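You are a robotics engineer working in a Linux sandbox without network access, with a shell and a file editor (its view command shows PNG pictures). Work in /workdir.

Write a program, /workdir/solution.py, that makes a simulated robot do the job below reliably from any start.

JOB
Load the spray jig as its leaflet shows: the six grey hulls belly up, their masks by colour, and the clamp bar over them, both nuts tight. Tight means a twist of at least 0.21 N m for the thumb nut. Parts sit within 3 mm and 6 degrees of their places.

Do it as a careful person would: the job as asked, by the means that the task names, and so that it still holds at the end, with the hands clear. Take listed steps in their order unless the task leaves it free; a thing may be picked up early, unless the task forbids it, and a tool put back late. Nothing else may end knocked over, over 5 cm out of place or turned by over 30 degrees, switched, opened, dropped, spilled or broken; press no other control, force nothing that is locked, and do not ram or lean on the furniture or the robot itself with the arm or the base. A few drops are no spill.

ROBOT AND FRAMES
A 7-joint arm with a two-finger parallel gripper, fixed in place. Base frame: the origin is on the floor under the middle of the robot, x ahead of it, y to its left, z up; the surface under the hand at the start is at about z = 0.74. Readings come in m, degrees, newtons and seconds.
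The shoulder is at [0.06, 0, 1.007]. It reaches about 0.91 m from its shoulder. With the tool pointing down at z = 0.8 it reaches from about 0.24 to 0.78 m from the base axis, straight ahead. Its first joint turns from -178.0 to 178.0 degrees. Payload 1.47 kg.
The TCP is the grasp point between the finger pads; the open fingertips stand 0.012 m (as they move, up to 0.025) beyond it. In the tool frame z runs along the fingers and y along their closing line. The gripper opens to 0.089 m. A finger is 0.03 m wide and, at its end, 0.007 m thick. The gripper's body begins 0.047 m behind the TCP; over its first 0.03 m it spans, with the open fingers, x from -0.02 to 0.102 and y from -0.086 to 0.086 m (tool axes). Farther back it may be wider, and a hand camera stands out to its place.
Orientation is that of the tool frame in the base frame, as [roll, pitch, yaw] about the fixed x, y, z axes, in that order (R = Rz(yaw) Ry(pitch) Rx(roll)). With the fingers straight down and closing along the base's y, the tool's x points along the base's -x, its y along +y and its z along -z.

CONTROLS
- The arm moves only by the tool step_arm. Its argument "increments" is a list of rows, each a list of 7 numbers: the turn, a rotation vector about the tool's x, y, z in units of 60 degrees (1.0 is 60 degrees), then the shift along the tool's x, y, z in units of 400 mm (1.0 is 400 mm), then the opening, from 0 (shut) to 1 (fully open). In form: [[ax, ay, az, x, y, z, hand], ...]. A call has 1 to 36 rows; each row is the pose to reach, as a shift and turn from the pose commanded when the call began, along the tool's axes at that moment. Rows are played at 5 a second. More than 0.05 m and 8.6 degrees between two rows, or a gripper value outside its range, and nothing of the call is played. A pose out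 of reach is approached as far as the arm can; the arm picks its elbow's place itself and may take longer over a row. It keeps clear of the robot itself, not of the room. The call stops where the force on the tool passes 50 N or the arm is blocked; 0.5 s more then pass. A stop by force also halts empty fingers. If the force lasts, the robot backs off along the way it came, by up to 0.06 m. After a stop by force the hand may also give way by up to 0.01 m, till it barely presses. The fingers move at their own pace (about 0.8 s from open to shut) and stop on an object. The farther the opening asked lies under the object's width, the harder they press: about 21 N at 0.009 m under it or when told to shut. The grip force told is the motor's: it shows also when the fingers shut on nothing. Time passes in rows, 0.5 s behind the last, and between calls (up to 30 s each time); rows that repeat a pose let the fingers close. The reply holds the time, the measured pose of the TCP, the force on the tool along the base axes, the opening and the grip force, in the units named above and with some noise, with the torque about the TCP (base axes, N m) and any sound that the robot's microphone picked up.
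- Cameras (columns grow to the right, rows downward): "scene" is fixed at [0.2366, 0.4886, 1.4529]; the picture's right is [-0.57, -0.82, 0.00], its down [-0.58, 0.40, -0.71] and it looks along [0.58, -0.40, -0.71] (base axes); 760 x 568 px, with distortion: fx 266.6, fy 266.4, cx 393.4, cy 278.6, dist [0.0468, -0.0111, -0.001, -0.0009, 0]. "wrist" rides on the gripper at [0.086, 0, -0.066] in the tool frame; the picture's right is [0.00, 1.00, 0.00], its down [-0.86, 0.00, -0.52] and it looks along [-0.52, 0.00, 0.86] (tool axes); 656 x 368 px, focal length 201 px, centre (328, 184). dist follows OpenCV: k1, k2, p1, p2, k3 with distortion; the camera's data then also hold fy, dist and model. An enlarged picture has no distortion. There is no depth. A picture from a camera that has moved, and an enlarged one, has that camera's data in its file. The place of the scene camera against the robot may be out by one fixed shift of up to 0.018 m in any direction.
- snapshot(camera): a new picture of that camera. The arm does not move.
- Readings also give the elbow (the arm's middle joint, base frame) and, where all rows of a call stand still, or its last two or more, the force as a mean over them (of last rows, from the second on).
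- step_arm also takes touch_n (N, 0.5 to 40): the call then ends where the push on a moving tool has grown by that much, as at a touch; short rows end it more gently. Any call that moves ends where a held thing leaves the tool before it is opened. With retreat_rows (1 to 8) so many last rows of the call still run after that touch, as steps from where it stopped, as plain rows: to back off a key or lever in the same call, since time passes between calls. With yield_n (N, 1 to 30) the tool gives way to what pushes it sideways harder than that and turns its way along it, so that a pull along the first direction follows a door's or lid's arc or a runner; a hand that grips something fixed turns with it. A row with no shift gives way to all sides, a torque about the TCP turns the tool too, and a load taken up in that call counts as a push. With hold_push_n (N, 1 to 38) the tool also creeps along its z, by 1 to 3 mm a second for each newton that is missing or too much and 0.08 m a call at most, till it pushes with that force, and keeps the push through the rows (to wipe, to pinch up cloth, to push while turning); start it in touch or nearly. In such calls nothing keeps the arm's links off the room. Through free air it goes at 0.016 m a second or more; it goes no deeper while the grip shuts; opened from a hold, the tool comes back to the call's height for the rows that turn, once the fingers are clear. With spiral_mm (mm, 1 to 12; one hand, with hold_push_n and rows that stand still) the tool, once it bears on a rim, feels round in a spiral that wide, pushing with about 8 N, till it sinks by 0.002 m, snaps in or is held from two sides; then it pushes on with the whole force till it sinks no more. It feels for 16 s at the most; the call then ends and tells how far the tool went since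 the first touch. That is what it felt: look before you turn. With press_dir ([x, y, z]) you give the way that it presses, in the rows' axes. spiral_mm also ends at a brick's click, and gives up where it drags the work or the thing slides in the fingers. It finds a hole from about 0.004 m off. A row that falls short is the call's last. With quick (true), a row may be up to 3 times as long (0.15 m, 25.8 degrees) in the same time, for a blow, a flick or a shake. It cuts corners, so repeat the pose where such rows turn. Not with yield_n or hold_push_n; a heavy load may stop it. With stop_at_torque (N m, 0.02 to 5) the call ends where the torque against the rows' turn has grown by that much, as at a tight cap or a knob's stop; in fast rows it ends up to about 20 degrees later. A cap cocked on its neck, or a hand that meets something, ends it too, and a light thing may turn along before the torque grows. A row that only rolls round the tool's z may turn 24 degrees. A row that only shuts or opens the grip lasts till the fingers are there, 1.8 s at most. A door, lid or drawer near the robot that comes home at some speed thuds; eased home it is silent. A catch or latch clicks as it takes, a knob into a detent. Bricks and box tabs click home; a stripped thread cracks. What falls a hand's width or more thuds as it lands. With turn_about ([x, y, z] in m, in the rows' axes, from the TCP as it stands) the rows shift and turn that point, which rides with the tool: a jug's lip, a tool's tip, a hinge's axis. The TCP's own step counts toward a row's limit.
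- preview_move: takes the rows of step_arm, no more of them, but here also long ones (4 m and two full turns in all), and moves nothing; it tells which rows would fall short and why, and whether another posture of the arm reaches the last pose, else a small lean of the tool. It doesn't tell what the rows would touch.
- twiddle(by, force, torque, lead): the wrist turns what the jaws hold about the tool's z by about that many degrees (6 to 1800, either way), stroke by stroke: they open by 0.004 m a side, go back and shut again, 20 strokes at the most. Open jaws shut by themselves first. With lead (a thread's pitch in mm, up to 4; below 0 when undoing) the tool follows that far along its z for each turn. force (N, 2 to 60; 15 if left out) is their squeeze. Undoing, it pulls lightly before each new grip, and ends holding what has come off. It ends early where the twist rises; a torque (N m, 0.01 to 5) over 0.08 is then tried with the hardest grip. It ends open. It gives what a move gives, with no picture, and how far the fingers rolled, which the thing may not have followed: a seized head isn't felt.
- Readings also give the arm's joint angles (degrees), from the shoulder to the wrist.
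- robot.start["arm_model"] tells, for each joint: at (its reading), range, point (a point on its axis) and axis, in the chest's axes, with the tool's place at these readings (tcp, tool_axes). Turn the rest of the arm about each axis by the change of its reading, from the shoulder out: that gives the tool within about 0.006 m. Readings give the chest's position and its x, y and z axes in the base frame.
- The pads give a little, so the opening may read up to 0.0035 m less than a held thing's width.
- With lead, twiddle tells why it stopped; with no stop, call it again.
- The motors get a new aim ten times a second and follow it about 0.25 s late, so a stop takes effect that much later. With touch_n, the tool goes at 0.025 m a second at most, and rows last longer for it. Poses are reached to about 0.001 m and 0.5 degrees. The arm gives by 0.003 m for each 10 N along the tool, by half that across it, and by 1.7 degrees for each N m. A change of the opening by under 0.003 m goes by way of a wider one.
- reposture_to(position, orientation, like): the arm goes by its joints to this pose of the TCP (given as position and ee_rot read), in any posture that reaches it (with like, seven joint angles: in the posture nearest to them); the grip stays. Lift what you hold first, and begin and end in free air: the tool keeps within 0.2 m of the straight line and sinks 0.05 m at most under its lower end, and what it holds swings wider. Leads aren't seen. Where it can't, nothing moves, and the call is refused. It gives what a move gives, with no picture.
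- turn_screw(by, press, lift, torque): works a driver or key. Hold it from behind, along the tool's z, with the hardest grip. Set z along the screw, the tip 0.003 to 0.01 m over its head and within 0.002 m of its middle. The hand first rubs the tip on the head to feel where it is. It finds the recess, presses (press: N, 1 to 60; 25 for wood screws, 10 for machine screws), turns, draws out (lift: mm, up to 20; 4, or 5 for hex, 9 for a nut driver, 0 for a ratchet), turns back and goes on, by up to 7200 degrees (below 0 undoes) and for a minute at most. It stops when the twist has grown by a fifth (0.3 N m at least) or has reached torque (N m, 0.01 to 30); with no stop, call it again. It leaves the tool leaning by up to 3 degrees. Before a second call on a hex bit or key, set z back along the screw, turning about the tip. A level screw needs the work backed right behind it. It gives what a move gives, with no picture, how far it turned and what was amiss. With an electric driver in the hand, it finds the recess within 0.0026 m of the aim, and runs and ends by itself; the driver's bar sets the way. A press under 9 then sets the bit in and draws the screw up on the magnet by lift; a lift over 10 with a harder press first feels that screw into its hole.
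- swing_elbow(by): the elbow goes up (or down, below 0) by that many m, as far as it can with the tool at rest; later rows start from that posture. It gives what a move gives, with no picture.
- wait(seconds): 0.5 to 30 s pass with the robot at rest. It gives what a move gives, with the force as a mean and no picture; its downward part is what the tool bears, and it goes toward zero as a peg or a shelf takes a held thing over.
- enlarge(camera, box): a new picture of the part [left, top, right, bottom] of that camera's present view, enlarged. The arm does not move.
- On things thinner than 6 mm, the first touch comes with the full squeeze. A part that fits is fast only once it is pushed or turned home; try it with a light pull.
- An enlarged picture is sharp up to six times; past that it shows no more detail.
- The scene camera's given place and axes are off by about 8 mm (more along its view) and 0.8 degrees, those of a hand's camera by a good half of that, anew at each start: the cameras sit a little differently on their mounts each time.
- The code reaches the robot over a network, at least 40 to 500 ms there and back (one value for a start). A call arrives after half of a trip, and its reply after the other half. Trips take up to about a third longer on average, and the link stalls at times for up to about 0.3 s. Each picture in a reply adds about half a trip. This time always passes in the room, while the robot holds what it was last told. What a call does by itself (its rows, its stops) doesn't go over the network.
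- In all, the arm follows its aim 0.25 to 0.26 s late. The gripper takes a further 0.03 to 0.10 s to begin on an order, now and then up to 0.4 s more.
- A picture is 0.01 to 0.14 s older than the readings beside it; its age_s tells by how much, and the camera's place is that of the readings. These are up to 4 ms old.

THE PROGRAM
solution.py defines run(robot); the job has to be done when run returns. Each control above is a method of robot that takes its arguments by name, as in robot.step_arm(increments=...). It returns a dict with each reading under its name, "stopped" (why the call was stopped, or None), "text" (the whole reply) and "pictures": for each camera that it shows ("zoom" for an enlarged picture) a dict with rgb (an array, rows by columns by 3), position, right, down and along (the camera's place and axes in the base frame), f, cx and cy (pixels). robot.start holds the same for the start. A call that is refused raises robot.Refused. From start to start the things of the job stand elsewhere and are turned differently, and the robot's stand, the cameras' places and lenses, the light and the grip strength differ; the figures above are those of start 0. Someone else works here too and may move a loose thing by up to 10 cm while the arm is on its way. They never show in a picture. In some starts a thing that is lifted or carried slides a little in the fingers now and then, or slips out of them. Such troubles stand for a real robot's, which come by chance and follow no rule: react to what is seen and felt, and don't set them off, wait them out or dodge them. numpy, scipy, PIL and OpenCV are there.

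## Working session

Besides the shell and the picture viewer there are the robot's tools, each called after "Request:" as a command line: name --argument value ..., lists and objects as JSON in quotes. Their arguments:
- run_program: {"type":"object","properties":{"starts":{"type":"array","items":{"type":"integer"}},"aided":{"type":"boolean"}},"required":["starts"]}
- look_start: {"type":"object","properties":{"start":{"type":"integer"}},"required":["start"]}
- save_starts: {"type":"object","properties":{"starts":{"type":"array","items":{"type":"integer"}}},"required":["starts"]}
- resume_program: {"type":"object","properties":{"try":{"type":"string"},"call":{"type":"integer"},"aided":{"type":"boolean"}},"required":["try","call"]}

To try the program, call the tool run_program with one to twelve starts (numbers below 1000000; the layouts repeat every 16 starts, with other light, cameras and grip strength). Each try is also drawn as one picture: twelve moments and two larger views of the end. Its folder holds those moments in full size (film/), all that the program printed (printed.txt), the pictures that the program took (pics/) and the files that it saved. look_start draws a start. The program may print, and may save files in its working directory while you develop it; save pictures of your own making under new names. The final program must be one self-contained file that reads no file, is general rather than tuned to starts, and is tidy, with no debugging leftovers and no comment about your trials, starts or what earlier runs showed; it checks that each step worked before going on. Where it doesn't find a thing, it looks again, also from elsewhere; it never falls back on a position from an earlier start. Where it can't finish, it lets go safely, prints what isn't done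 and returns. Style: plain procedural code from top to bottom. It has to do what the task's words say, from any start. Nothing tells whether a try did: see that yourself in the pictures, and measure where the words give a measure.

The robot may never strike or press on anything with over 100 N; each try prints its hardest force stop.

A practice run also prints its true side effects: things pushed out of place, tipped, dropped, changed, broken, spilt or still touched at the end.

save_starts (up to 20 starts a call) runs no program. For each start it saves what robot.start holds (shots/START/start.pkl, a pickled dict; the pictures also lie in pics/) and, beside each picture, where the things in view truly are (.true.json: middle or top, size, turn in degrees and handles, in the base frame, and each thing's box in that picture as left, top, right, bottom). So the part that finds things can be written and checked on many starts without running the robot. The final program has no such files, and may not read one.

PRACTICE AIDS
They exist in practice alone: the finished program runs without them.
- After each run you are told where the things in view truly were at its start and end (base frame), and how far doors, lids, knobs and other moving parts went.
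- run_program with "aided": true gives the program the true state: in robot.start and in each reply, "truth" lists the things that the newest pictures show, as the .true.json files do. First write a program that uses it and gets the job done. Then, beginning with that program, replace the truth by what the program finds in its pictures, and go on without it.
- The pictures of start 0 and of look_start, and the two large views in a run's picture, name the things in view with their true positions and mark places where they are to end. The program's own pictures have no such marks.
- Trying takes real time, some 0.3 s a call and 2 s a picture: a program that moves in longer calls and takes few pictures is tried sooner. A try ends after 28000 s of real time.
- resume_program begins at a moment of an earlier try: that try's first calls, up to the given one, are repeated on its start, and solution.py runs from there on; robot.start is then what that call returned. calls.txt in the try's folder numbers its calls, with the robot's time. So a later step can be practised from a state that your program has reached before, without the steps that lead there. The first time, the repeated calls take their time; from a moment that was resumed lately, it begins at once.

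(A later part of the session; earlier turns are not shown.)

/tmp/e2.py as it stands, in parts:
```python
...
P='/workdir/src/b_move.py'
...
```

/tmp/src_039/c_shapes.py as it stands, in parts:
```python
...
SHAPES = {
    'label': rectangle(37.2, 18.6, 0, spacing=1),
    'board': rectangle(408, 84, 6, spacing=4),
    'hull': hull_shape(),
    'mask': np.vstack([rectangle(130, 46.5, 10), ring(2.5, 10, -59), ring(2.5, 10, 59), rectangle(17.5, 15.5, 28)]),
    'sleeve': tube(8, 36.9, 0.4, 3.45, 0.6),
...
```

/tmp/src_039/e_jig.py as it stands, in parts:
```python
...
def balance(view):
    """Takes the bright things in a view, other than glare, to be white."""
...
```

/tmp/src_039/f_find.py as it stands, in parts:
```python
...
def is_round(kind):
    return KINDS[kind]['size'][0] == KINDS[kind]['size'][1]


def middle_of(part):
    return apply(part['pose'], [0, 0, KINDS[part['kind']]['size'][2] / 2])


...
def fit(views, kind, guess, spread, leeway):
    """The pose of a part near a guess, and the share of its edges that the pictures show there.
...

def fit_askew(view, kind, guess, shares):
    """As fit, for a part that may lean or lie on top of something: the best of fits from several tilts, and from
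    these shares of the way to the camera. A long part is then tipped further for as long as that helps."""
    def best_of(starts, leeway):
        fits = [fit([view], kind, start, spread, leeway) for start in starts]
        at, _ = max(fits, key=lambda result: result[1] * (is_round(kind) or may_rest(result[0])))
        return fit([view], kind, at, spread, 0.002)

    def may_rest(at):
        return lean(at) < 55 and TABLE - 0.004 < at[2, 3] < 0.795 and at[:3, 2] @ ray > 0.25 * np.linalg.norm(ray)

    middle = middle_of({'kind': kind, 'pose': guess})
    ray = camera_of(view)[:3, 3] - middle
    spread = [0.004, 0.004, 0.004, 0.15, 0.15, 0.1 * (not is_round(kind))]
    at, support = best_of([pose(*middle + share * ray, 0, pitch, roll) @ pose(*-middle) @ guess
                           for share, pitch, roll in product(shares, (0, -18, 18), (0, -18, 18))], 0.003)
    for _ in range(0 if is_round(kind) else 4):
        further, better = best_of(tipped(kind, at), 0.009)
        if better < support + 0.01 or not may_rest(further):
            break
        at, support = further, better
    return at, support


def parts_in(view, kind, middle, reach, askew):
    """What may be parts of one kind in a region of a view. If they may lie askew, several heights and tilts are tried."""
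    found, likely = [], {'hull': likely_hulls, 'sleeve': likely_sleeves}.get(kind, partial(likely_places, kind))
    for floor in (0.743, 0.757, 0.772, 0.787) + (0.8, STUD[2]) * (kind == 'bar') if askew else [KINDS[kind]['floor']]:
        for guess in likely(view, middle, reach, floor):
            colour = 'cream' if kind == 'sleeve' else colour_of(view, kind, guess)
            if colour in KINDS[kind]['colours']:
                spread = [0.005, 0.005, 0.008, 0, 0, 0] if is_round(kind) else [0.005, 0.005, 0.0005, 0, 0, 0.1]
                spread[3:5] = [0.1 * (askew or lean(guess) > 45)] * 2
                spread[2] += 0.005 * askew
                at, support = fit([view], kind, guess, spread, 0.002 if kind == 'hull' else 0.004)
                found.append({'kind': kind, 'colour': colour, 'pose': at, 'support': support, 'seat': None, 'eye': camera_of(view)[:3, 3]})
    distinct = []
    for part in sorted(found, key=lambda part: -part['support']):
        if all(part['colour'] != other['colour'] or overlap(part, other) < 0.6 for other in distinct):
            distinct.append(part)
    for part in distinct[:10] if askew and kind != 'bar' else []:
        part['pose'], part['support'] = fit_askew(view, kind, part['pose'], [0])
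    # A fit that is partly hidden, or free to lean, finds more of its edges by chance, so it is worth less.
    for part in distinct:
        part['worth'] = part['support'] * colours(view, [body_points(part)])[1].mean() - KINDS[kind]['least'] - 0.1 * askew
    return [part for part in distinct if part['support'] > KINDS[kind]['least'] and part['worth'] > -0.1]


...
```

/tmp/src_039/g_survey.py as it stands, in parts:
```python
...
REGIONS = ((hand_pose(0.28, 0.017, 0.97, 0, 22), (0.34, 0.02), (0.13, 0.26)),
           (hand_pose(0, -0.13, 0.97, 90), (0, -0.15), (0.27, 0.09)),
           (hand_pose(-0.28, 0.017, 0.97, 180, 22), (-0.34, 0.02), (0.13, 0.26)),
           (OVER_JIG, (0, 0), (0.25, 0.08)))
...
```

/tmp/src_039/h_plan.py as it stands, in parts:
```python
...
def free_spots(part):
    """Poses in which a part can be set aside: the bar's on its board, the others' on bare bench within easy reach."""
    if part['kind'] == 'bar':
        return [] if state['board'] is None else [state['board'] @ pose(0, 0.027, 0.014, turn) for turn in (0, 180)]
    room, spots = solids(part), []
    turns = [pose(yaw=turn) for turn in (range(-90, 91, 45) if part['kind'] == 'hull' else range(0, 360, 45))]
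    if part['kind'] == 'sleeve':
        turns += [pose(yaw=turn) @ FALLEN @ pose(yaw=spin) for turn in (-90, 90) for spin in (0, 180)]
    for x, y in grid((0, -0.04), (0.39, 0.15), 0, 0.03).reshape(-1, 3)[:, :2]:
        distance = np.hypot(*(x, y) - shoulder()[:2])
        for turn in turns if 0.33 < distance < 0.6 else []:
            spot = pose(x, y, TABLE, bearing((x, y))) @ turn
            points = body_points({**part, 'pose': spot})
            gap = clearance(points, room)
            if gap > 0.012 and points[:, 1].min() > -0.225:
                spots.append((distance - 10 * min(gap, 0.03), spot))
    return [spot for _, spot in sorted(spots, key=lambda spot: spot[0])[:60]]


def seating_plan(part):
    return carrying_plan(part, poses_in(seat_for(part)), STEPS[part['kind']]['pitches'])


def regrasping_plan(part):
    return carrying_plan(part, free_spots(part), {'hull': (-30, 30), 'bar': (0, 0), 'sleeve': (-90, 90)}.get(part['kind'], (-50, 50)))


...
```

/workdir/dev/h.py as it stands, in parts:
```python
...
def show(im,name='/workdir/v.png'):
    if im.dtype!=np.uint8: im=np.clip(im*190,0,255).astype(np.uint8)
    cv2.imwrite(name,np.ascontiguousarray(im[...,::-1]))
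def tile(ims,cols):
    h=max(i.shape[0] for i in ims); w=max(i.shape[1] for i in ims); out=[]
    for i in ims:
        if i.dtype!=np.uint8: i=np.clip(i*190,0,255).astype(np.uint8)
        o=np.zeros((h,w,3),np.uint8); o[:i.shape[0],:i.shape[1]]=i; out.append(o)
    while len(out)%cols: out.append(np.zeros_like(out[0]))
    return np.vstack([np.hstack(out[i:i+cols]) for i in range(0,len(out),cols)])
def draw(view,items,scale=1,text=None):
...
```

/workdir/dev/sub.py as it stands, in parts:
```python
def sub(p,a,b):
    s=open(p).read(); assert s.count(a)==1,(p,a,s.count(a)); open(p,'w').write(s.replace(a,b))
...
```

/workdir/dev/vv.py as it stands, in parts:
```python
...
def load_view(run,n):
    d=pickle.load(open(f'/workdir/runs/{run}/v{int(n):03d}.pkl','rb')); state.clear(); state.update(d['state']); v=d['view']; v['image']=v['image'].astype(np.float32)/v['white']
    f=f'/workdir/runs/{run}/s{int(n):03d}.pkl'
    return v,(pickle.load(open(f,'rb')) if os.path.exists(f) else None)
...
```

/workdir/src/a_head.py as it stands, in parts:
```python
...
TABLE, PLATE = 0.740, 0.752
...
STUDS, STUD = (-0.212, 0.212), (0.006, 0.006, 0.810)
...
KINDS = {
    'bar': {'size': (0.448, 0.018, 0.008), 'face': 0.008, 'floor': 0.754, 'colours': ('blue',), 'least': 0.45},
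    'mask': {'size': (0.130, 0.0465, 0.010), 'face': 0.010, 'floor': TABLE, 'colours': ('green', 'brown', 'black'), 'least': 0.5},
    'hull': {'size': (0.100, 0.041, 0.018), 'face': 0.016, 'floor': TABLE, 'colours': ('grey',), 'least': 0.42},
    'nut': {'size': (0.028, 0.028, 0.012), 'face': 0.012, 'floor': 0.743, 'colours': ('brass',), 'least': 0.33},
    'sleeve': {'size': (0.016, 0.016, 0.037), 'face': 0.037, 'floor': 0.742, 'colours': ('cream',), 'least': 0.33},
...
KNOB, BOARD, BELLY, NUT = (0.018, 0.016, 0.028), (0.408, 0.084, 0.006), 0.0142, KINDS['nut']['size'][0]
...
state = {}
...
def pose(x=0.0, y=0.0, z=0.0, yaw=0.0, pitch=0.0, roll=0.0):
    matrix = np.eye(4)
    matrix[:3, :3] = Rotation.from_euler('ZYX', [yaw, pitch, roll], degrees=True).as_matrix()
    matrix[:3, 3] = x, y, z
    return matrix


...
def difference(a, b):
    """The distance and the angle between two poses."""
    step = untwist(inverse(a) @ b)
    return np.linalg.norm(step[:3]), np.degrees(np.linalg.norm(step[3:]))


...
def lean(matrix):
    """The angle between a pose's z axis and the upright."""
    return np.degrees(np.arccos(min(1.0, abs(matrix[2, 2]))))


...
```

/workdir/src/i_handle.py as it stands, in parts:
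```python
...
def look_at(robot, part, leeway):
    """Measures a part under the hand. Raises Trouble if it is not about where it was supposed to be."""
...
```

View /workdir/v.png

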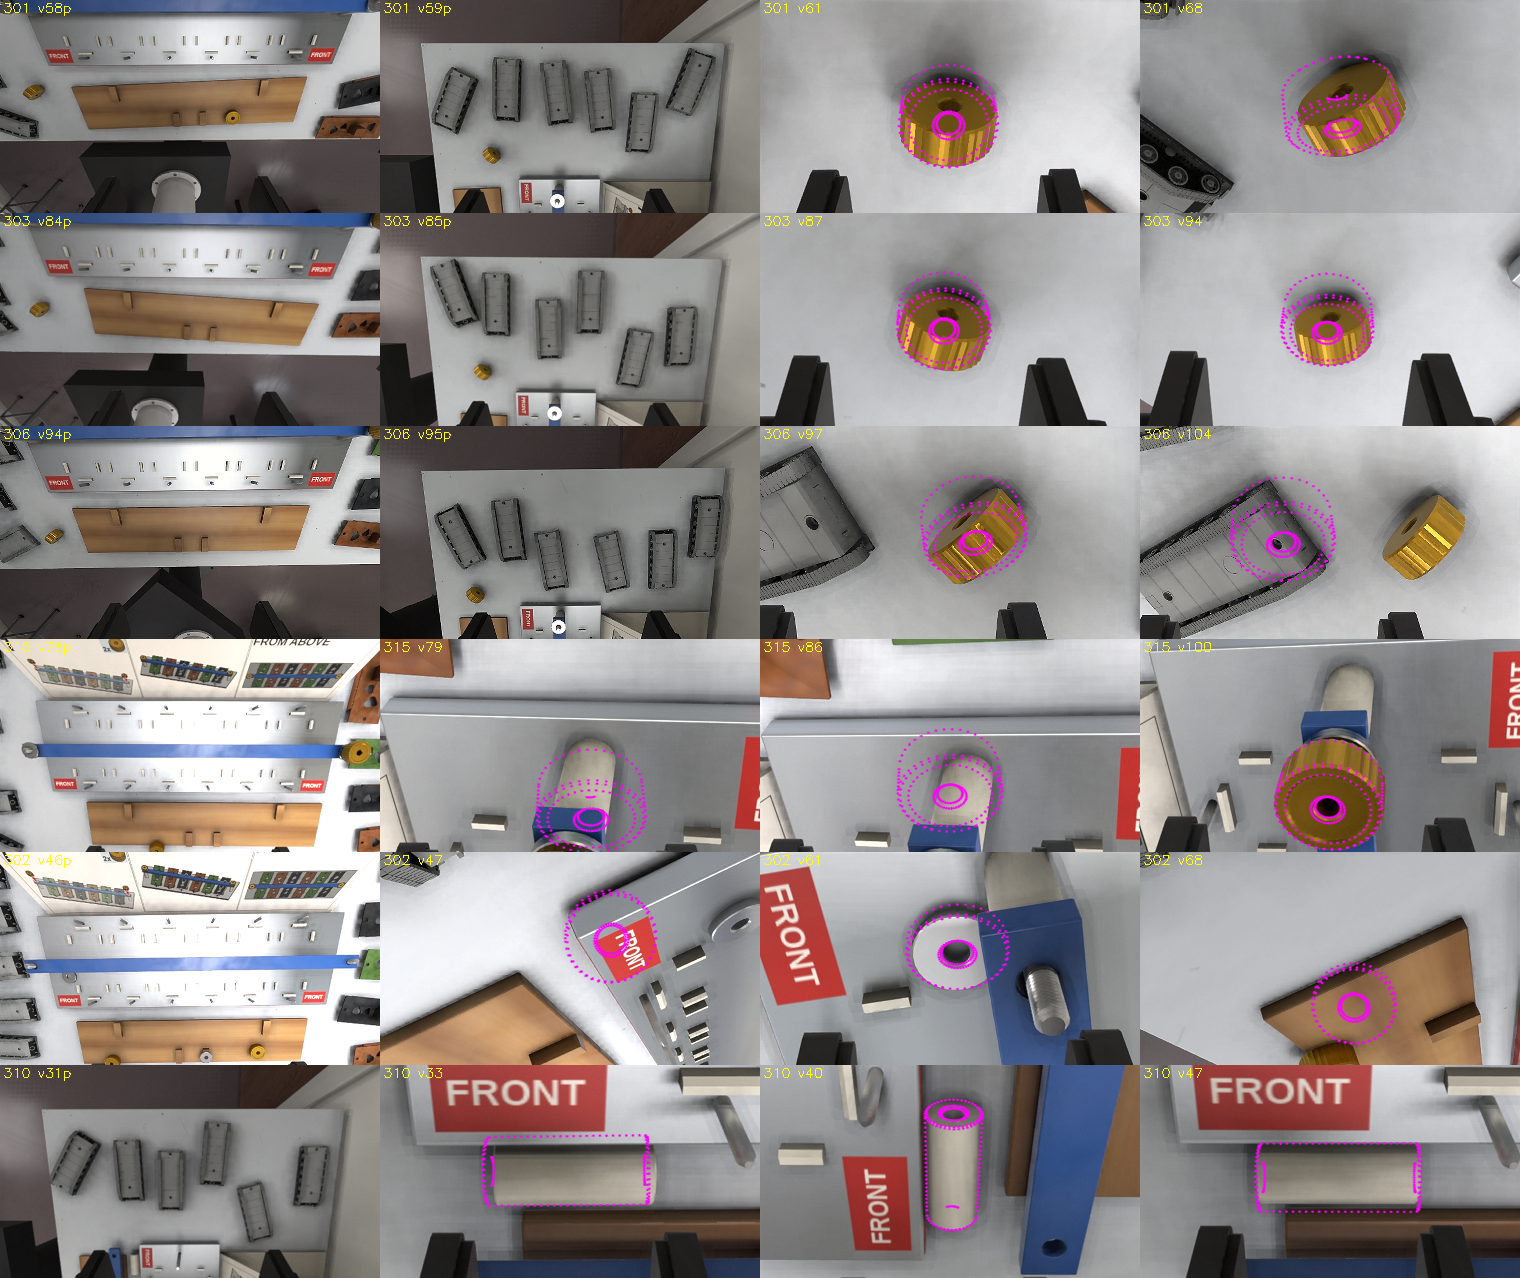

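```bash
cd /workdir; for r in 301 303 306 304 315 307; do echo == $r; awk '/< choose/{c=$0} /> pick_up/{p=1} /^  c[0-9]/{if(p&&$0~/step 1 /){g=$0}} /> lower/{p=0} /FORCED DROP nut/{getline n; split(c,a," tool"); print substr(a[1],10,70), "|", substr(g,index(g,"["),42), "|", substr(n,index(n,"["),42)}' runs/040_start$r/log.txt; done; grep -n "TROUBLE look_at\|< choose" runs/040_start304/log.txt | tail -16 | cut -c1-150
```

```text
== 301
regrasping_plan nut brass [-102.9 -168.5  745.5] y-0.0 l0.0 | [ -99.4 -168.9  778.6] hy165.1 l20.0 F[-0. | [-268.7 -103.1  788.2] hy116.1 l20.2 F[ 0.
== 303
seating_plan nut brass [ -60.5 -160.6  745.2] y0.0 l0.0 | [ -60.2 -160.9  774.7] hy75.1 l0.1 F[0.7 0 | [-211.6  -92.1  850.7] hy135.0 l0.1 F[ 0.5
regrasping_plan nut brass [-224.7 -155.5  739.4] y0.0 l0.0 | [-222.9 -162.8  771.2] hy105.0 l9.5 F[-1.5 | [-251.7 -135.9  807.5] hy119.6 l0.4 F[ 0.4
regrasping_plan nut brass [-227.6 -153.2  739.6] y-0.0 l0.0 | [-222.6 -159.2  771.5] hy134.8 l9.7 F[-0.3 | [-268.3  -69.4  807.8] hy111.2 l3.8 F[ 0. 
== 306
regrasping_plan nut brass [ -79. -189.  739.] y-0.0 l0.0 | [ -77.7 -193.3  774.9] hy90.0 l10.1 F[0.7  | [-239.3 -176.7  808.9] hy130.2 l22.4 F[ 0.
== 304
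regrasping_plan nut brass [  81.5 -202.1  741.8] y-0.0 l0.0 | [  80.3 -206.4  772.1] hy60.0 l19.5 F[-0.2 | [-115.1 -136.9  808.1] hy116.8 l0.1 F[0.5 
seating_plan nut brass [ -75.8 -122.9  744.7] y-0.0 l0.0 | [ -76.3 -121.6  775.2] hy105.3 l0.7 F[0.9  | [-209.4 -137.4  849.6] hy104.8 l0.4 F[-0.1
seating_plan nut brass [-175.7 -137.9  745.1] y0.0 l0.0 | [-175.3 -138.4  774.2] hy119.9 l0.2 F[-0.3 | [-211.7    1.2  850.9] hy75.3 l0.4 F[ 0.3 
regrasping_plan nut brass [ -80.5 -158.4  745.1] y-0.0 l0.0 | [ -75.9 -162.7  777. ] hy135.3 l9.1 F[-0.2 | [-169.9 -139.4  805.9] hy135.9 l0.2 F[-0.1
seating_plan nut brass [ -85.7 -127.8  744.7] y0.0 l0.0 | [ -85.6 -127.2  774.9] hy135.0 l0.4 F[0.4  | [ 211.9 -111.9  852.5] hy45.0 l0.2 F[0.3 0
seating_plan nut brass [ 195.8 -139.9  745. ] y-0.0 l0.0 | [ 196.2 -139.9  774.8] hy15.0 l0.8 F[ 0.2  | [212.6   2.2 848.7] hy45.2 l0.2 F[ 0.9  0.
== 315
seating_plan nut brass [ 270.8 -188.9  739.6] y-19.1 l0.1 | [ 270.5 -188.9  768. ] hy10.7 l0.4 F[ 0.4  | [212.2  -0.  851.1] hy30.2 l0.4 F[ 0.9  0.
regrasping_plan nut brass [ -57.1 -175.9  744. ] y0.6 l20.4 | [ -58.5 -183.   776.7] hy103.8 l17.9 F[ 0. | [ -59.9 -135.8  810.6] hy103.8 l0.3 F[ 0. 
seating_plan nut brass [ 269.1 -190.   740.3] y-19.3 l0.3 | [ 269.4 -188.9  768.8] hy25.5 l0.4 F[-0.7  | [   4.6 -138.3  803.1] hy61.0 l0.3 F[ 0.1 
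seating_plan nut brass [ 100.2 -138.7  745.3] y-0.0 l0.0 | [  99.6 -138.8  774.6] hy75.1 l0.0 F[0.2 0 | [-212.  -138.4  828.8] hy90.1 l0.2 F[-0.2 
regrasping_plan nut brass [-151.8 -137.9  745.4] y-0.0 l0.0 | [-152.3 -144.5  776.9] hy89.9 l9.4 F[ 0.6  | [-128.5 -136.8  804.8] hy86.4 l0.3 F[-0.3 
seating_plan nut brass [ 270.4 -190.   740.2] y-109.5 l0.2 | [ 269.9 -189.4  767.8] hy25.4 l0.1 F[ 0.7  | [-212.5 -114.4  847.2] hy164.9 l0.1 F[ 0.1
== 307
seating_plan nut brass [-145.2 -166.1  744.6] y-0.0 l0.0 | [-144.7 -165.1  774.4] hy120.3 l0.4 F[-0.3 | [-211.1  -68.2  850.5] hy134.8 l0.2 F[0.5 
seating_plan nut brass [-239.6 -189.   740.1] y123.6 l0.1 | [-240.  -189.4  768.5] hy138.3 l0.5 F[-0.2 | [ -26.2 -136.1  804.2] hy87.1 l0.3 F[0.  0
924:< choose seating_plan nut brass [-175.7 -137.9  745.1] y0.0 l0.0 tool [-175.7 -137.9  773.1] y135.0 l0.0 hy135 open 41
986:< choose seating_plan nut brass [-211.1  -55.5  750.6] y0.0 l0.0 tool [-211.1  -55.5  778.6] y120.0 l0.0 hy120 open 41
1019:< choose regrasping_plan nut brass [ -80.5 -158.4  745.1] y-0.0 l0.0 tool [ -76.5 -165.3  775.4] y120.0 l10.0 hy120 open 41
1081:< choose seating_plan nut brass [ -85.7 -127.8  744.7] y0.0 l0.0 tool [ -85.7 -127.8  772.8] y105.0 l0.0 hy105 open 41
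1143:< choose seating_plan nut brass [ 195.8 -139.9  745. ] y-0.0 l0.0 tool [ 195.8 -139.9  773. ] y45.0 l0.0 hy45 open 41
1207:< choose seating_plan nut brass [177.3 -53.3 755.7] y3.2 l17.2 tool [170.2 -58.9 785.4] y-12.8 l17.2 hy-15 open 41
1233:TROUBLE look_at a nut is not where it was thought to be
1278:< choose seating_plan nut brass [225.3 -14.7 787.3] y0.1 l3.1 tool [227.4 -14.6 816.1] y0.1 l3.1 hy0 open 41
1283:TROUBLE look_at a nut is not where it was thought to be
1327:< choose seating_plan nut brass [243.7 -14.7 767.7] y4.6 l19.3 tool [243.7  -3.1 796.3] y34.6 l19.3 hy32 open 41
1332:TROUBLE look_at a nut is not where it was thought to be
1376:< choose seating_plan nut brass [239.  -20.6 769.2] y7.2 l13.8 tool [246.  -15.6 798.8] y-5.2 l13.8 hy-7 open 41
1381:TROUBLE look_at a nut is not where it was thought to be
1425:< choose seating_plan nut brass [395.4 129.5 742.9] y-0.0 l0.0 tool [395.4 129.5 776.9] y165.0 l0.0 hy165 open 41
1430:TROUBLE look_at a nut is not where it was thought to be
1474:< choose seating_plan nut brass [214.1 -13.1 799. ] y0.1 l0.8 tool [213.6 -13.1 827.2] y15.1 l0.8 hy15 open 41
```

```bash
cd /workdir; cp -r src /tmp/src_040; cat > /tmp/e3.py <<'E'
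exec(open('/workdir/dev/sub.py').read())
F='/workdir/src/f_find.py'; H='/workdir/src/h_plan.py'
sub(F,"(0.8, STUD[2]) * (kind == 'bar')","(0.8, STUD[2]) * (kind in ('bar', 'nut'))")
sub(F,'''def fit_askew(view, kind, guess, shares):''','''def on_rim(middle, ray):
    """The poses in which a nut stands on its rim on the bench, on a line of sight."""
    spot = middle + ray * (TABLE + NUT / 2 - middle[2]) / ray[2]
    return [pose(*spot, yaw, 90) @ pose(z=-KINDS['nut']['size'][2] / 2) for yaw in range(0, 180, 15)]


def fit_askew(view, kind, guess, shares):''')
sub(F,'''    these shares of the way to the camera. A long part is then tipped further for as long as that helps."""''',
'''    these shares of the way to the camera. A nut may stand on its rim. A long part is tipped further for as long as that helps."""''')
sub(F,'''    for _ in range(0 if is_round(kind) else 4):
''','''    if kind == 'nut':
        at, support = max((at, support), best_of(on_rim(middle, ray), 0.007), key=lambda result: result[1])
    for _ in range(0 if is_round(kind) else 4):
''')
sub(H,'''    if part['kind'] == 'sleeve':
        turns +=''','''    if part['kind'] == 'nut' and lean(part['pose']) > 60:
        turns = [turn @ pose(z=0.36 * NUT, pitch=-45) for turn in turns]
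    if part['kind'] == 'sleeve':
        turns +=''')
sub(H,'''the bar's on its board, the others' on bare bench within easy reach."""''','''the bar's on its board, the others' on bare bench within easy reach.
    A nut that stands on its rim is set down so far tipped that it falls flat."""''')
sub(H,"{'hull': (-30, 30), 'bar': (0, 0), 'sleeve': (-90, 90)}.get(part['kind'], (-50, 50))","{'hull': (-30, 30), 'bar': (0, 0), 'sleeve': (-90, 90), 'nut': (-90, 90)}.get(part['kind'], (-50, 50))")
E
python /tmp/e3.py
cat > dev/t44.py <<'E'
exec(open('/workdir/dev/vv.py').read())
fmt=lambda P:'%s y%.0f l%.0f'%(middle_of({'kind':'nut','pose':P})*1000,np.degrees(np.arctan2(P[1,2],P[0,2])),lean(P))
ims=[]
for run,ns in (('040_start301',(61,68,75,82)),('040_start303',(87,94,101,108)),('040_start306',(97,111,118,131))):
    for n in ns:
        v,s=load_view(run,n)
        part=min([p for p in state['parts'] if p['kind']=='nut'],key=lambda p:np.linalg.norm((p['pose']-s['prior'])[:3,3]))
        photograph=lambda *a:v
        t=time.time()
        try: look_at(None,part,0.012); ok=True
        except Trouble: ok=False
        sup=fit([v],'nut',part['pose'],[.001]*3+[.01]*3,.001)[1]
        pl=ok and (seating_plan(part) or regrasping_plan(part))
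        print(run,n,ok,fmt(part['pose']),'s%.2f'%sup,pl and ('tool',(pl['tool'][:3,3]*1000),round(lean(pl['tool']))),'%.0fs'%(time.time()-t))
        ims.append(draw(v,[(SHAPES['nut'],part['pose'])],.58,f'{run} {n}'))
for run,ns in (('040_start301',(58,59)),('040_start303',(84,85)),('040_start306',(94,95)),('040_start315',(78,85)),('040_start304',(151,158))):
    for n in ns:
        v,s=load_view(run,n); reg=min(REGIONS,key=lambda r:difference(r[0],v['tool'])[0])
        if reg is not REGIONS[-1]: balance(v)
        print(run,n,[(fmt(p['pose']),round(p['worth'],2)) for p in parts_in(v,'nut',*reg[1:],True)])
show(tile(ims,4))
E
python dev/t44.py
```

```text
040_start301 61 True [-271.1  -110.79  754.54] y129 l90 s0.43 ('tool', array([-272.72, -108.79,  778.7 ]), 30) 15s
040_start301 68 True [-270.63 -110.29  754.8 ] y129 l90 s0.40 ('tool', array([-271.9 , -120.38,  777.61]), 42) 16s
040_start301 75 True [-271.21 -110.83  754.65] y129 l90 s0.42 ('tool', array([-272.79, -108.88,  778.81]), 30) 13s
040_start301 82 True [-271.26 -110.67  754.86] y129 l90 s0.44 ('tool', array([-272.8 , -108.76,  779.03]), 30) 15s
040_start303 87 True [-264.25 -122.43  755.07] y133 l90 s0.41 ('tool', array([-265.93, -120.62,  779.23]), 30) 13s
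040_start303 94 True [-263.9  -122.27  754.84] y133 l90 s0.45 ('tool', array([-265.53, -120.54,  779.  ]), 30) 12s
040_start303 101 False [-219.36 -117.95  793.64] y100 l44 s0.06 False 1s
040_start303 108 True [-264.14 -122.33  755.28] y133 l90 s0.39 ('tool', array([-265.86, -120.5 ,  779.44]), 30) 13s
040_start306 97 True [-248.58 -141.31  755.28] y129 l90 s0.47 ('tool', array([-250.07, -139.5 ,  779.45]), 30) 13s
040_start306 111 True [-249.56 -141.34  755.26] y130 l90 s0.45 ('tool', array([-251.2 , -139.36,  779.41]), 30) 14s
040_start306 118 False [-258.1  -119.81  790.76] y-34 l29 s0.11 False 1s
040_start306 131 True [-249.6  -141.31  755.4 ] y130 l90 s0.43 ('tool', array([-242.39, -150.01,  775.59]), 0) 15s
040_start301 58 [('[  80.4  -164.6   740.91] y-18 l4', np.float64(0.33)), ('[  75.11 -157.02  758.26] y-32 l12', np.float64(0.28)), ('[  66.8  -146.15  784.35] y-5 l24', np.float64(0.2))]
040_start301 59 [('[-271.11 -110.89  753.89] y130 l87', np.float64(0.25)), ('[-271.15 -110.8   754.12] y130 l87', np.float64(0.25))]
040_start303 84 [('[-265.01 -122.92  752.6 ] y131 l90', np.float64(0.22)), ('[-256.88 -123.44  757.92] y124 l76', np.float64(0.05)), ('[-257.92 -123.89  757.32] y122 l78', np.float64(0.05))]
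040_start303 85 [('[-264.14 -122.55  753.73] y134 l87', np.float64(0.21)), ('[-264.23 -122.39  754.16] y134 l87', np.float64(0.21))]
040_start306 94 []
040_start306 95 [('[-249.63 -141.16  755.19] y130 l86', np.float64(0.29)), ('[-249.7  -141.02  755.47] y131 l87', np.float64(0.29)), ('[-249.66 -141.04  755.44] y131 l87', np.float64(0.29))]
040_start315 78 [('[211.92  -0.42 812.46] y46 l2', np.float64(0.15)), ('[237.79  -0.83 782.87] y-125 l11', np.float64(0.13)), ('[220.71  -1.1  802.3 ] y112 l3', np.float64(0.12)), ('[249.14  -1.53 770.21] y-142 l15', np.float64(0.11)), ('[250.44   4.49 754.79] y100 l82', np.float64(0.03))]
040_start315 85 [('[211.61  -0.47 813.33] y-8 l2', np.float64(0.15)), ('[242.78  -2.7  781.39] y-129 l12', np.float64(0.11)), ('[225.68  -1.48 798.56] y-104 l6', np.float64(0.09))]
040_start304 151 [('[-209.05    3.03  808.12] y-12 l3', np.float64(0.16))]
040_start304 158 [('[-210.98    3.62  810.77] y2 l5', np.float64(0.24))]
```

View /workdir/v.png

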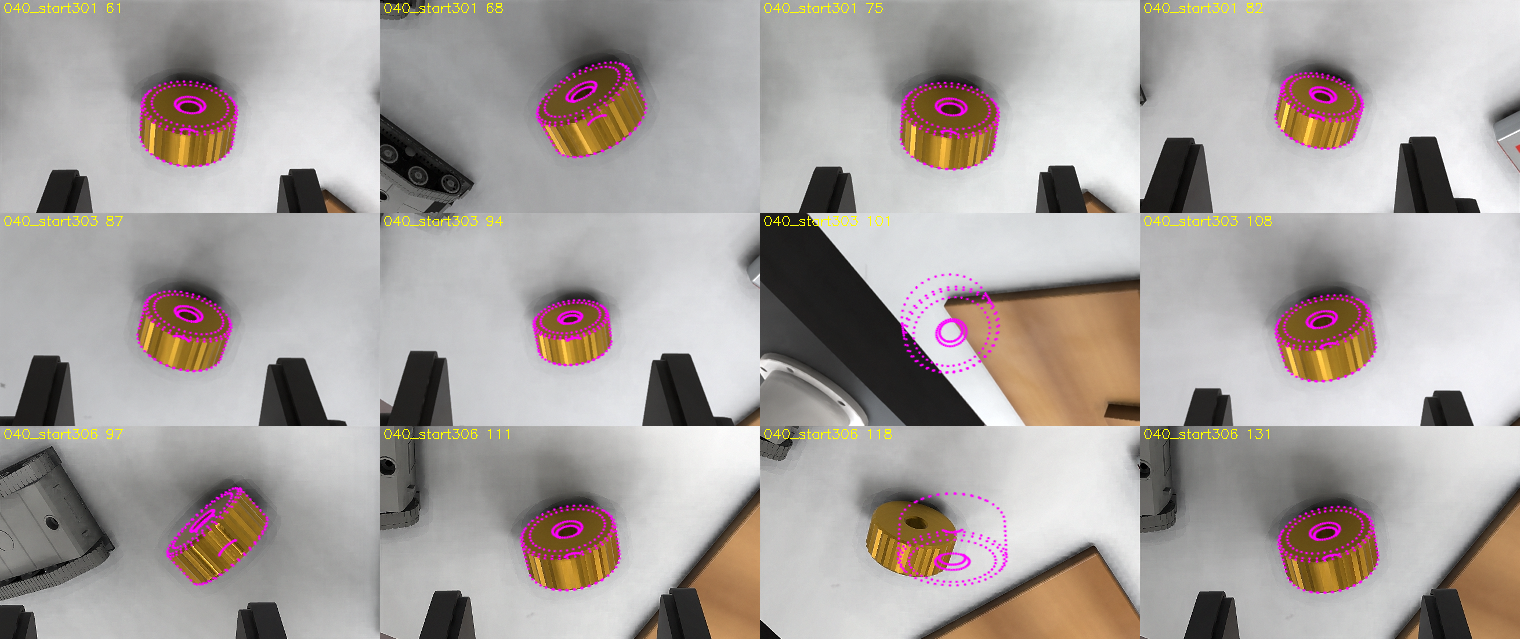

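```bash
cd /workdir; ls; ls src dev; wc -l src/*; cat dev/build.sh; ls runs | tail -20
```

```text
__pycache__
allstarts.txt
dev
m_scene.png
m_wrist.png
pics
runs
shots
solution.py
src
src_v1
start0
v.png
v1.png
v2.png
dev:
base.py
build.sh
cal1.py
drops.py
drops2.py
e1.py
e2.py
e3.py
fail_1_101.pkl
fail_1_102.pkl
fail_1_104.pkl
fail_1_107.pkl
fail_1_109.pkl
fail_1_11.pkl
fail_1_112.pkl
fail_1_114.pkl
fail_1_119.pkl
fail_1_125.pkl
fail_1_130.pkl
fail_1_137.pkl
fail_1_14.pkl
fail_1_146.pkl
fail_1_22.pkl
fail_1_36.pkl
fail_1_41.pkl
fail_1_42.pkl
fail_1_44.pkl
fail_1_45.pkl
fail_1_51.pkl
fail_1_56.pkl
fail_1_58.pkl
fail_1_61.pkl
fail_1_64.pkl
fail_1_65.pkl
fail_1_68.pkl
fail_1_72.pkl
fail_1_75.pkl
fail_1_77.pkl
fail_1_79.pkl
fail_1_84.pkl
fail_1_87.pkl
fail_1_9.pkl
fail_1_91.pkl
fail_1_96.pkl
g1.py
g2.py
g3.py
g4.py
g5.py
grips.py
h.py
hooks.py
lay.py
lg.sh
lib.py
mont.py
nutexp.py
phase.py
phase2.py
post.py
pp.py
sb.py
sub.py
summ.py
surveys.pkl
t1.py
t10.py
t11.py
t12.py
t13.py
t14.py
t2.py
t20.py
t21.py
t21_1.txt
t22.py
t23.py
t24.py
t25.py
t26.py
t27.py
t28.py
t29.py
t3.py
t30.py
t31.py
t32.py
t33.py
t34.py
t35.py
t36.py
t37.py
t4.py
t40.py
t41.py
t42.py
t43.py
t44.py
t5.py
t6.py
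t7.py
t8.py
t9.py
tk.py
true308_42.pkl
true308_63.pkl
vv.py
w1.py
w2.py
w3.py

src:
a_head.py
b_move.py
c_shapes.py
d_see.py
e_jig.py
f_find.py
g_survey.py
h_plan.py
i_handle.py
j_run.py
  163 src/a_head.py
  143 src/b_move.py
   95 src/c_shapes.py
  123 src/d_see.py
   97 src/e_jig.py
  200 src/f_find.py
  154 src/g_survey.py
  230 src/h_plan.py
  213 src/i_handle.py
   99 src/j_run.py
 1517 total
#!/bin/bash
# build.sh [dev [extra python line]]
cd /workdir
cat src/*.py > solution.py
if [ "$1" = dev ]; then cat dev/hooks.py >> solution.py; echo "$2" >> solution.py; fi
python -m py_compile solution.py && wc -l solution.py
039_start404
039_start405
039_start406
039_start407
039_start408
039_start409
039_start410
039_start411
040_start300
040_start301
040_start302
040_start303
040_start304
040_start305
040_start306
040_start307
040_start308
040_start309
040_start310
040_start315
```

```bash
cd /workdir; diff -r /tmp/src_040 src; echo ------; diff -r /tmp/src_039 /tmp/src_040
```

```text
diff -r /tmp/src_040/f_find.py src/f_find.py
108a109,114
> def on_rim(middle, ray):
>     """The poses in which a nut stands on its rim on the bench, on a line of sight."""
>     spot = middle + ray * (TABLE + NUT / 2 - middle[2]) / ray[2]
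>     return [pose(*spot, yaw, 90) @ pose(z=-KINDS['nut']['size'][2] / 2) for yaw in range(0, 180, 15)]
> 
> 
111c117
<     these shares of the way to the camera. A long part is then tipped further for as long as that helps."""
---
>     these shares of the way to the camera. A nut may stand on its rim. A long part is tipped further for as long as that helps."""
124a131,132
>     if kind == 'nut':
>         at, support = max((at, support), best_of(on_rim(middle, ray), 0.007), key=lambda result: result[1])
136c144
<     for floor in (0.743, 0.757, 0.772, 0.787) + (0.8, STUD[2]) * (kind == 'bar') if askew else [KINDS[kind]['floor']]:
---
>     for floor in (0.743, 0.757, 0.772, 0.787) + (0.8, STUD[2]) * (kind in ('bar', 'nut')) if askew else [KINDS[kind]['floor']]:
diff -r /tmp/src_040/h_plan.py src/h_plan.py
130c130,131
<     """Poses in which a part can be set aside: the bar's on its board, the others' on bare bench within easy reach."""
---
>     """Poses in which a part can be set aside: the bar's on its board, the others' on bare bench within easy reach.
>     A nut that stands on its rim is set down so far tipped that it falls flat."""
134a136,137
>     if part['kind'] == 'nut' and lean(part['pose']) > 60:
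>         turns = [turn @ pose(z=0.36 * NUT, pitch=-45) for turn in turns]
153c156
<     return carrying_plan(part, free_spots(part), {'hull': (-30, 30), 'bar': (0, 0), 'sleeve': (-90, 90)}.get(part['kind'], (-50, 50)))
---
>     return carrying_plan(part, free_spots(part), {'hull': (-30, 30), 'bar': (0, 0), 'sleeve': (-90, 90), 'nut': (-90, 90)}.get(part['kind'], (-50, 50)))
------
diff -r /tmp/src_039/a_head.py /tmp/src_040/a_head.py
52c52
< # Ways of working: the least height of what the hand carries, how far above a part it stops to look,
---
> # Ways of working: the height at which a carried part clears the jig, how far above a part it stops to look,
diff -r /tmp/src_039/b_move.py /tmp/src_040/b_move.py
85a86,89
> def holds_small_part():
>     return state['held'] is not None and is_round(state['held']['kind'])
> 
> 
94c98
<     small parts go in front of the jig, hulls and masks lengthwise beside its studs."""
---
>     small parts go over the flat middle of the board, hulls and masks lengthwise beside the studs."""
96,97c100,101
<     y = -0.05 if kind in (None, 'bar') else -0.12 if is_round(kind) else -0.035
<     ends = [(np.clip(at[0, 3], -0.36, 0.36), y, at[2, 3]) for at in (start, end)]
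---
>     y = -0.137 if holds_small_part() else -0.05 if kind in (None, 'bar') else -0.035
>     ends = [(np.clip(at[0, 3], -0.36, 0.36), y, TABLE if holds_small_part() else at[2, 3]) for at in (start, end)]
105a110,125
> def stretch(ends, depth):
>     """Two poses, raised till what hangs that far below them clears the jig.
>     Where the hand has room, a small part stays just above the other loose things."""
>     def above(height):
>         return [raised(tool, max(0, height + depth - tool[2, 3])) for tool in ends]
> 
>     part = state['held']
>     if holds_small_part():
>         tops = [body_points(other)[:, 2].max() for other in state['parts'] if other is not part and other['seat'] is None]
>         low = above(max(tops + [0.76]) + 0.014)
>         points = np.vstack([hand_points(part['width'], part['width']), body_points({**part, 'pose': part['grip']})])
>         if clearance(np.vstack([apply(tool, points) for tool in line(*low, 0.01)]), solids(part)) > 0.01:
>             return low
>     return above(CARRY)
> 
> 
112,114c132,134
<         height = CARRY + max(hang(tool) for tool in way)
<         way = [raised(tool, max(0, height - tool[2, 3])) for tool in way] + [target]
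<     move(robot, *way, opening=opening, step=0.025 if state['held'] and is_round(state['held']['kind']) else 0.04)
---
>         depth = max(hang(tool) for tool in way)
>         way = [tool for ends in zip(way, way[1:]) for tool in stretch(ends, depth)] + [target]
>     move(robot, *way, opening=opening, step=0.025 if holds_small_part() else 0.04)
diff -r /tmp/src_039/i_handle.py /tmp/src_040/i_handle.py
137c137
<     if not feel(robot, raised(plan['tool'], -0.006), 3):
---
>     if not feel(robot, raised(plan['tool'], -0.01), 3):
```

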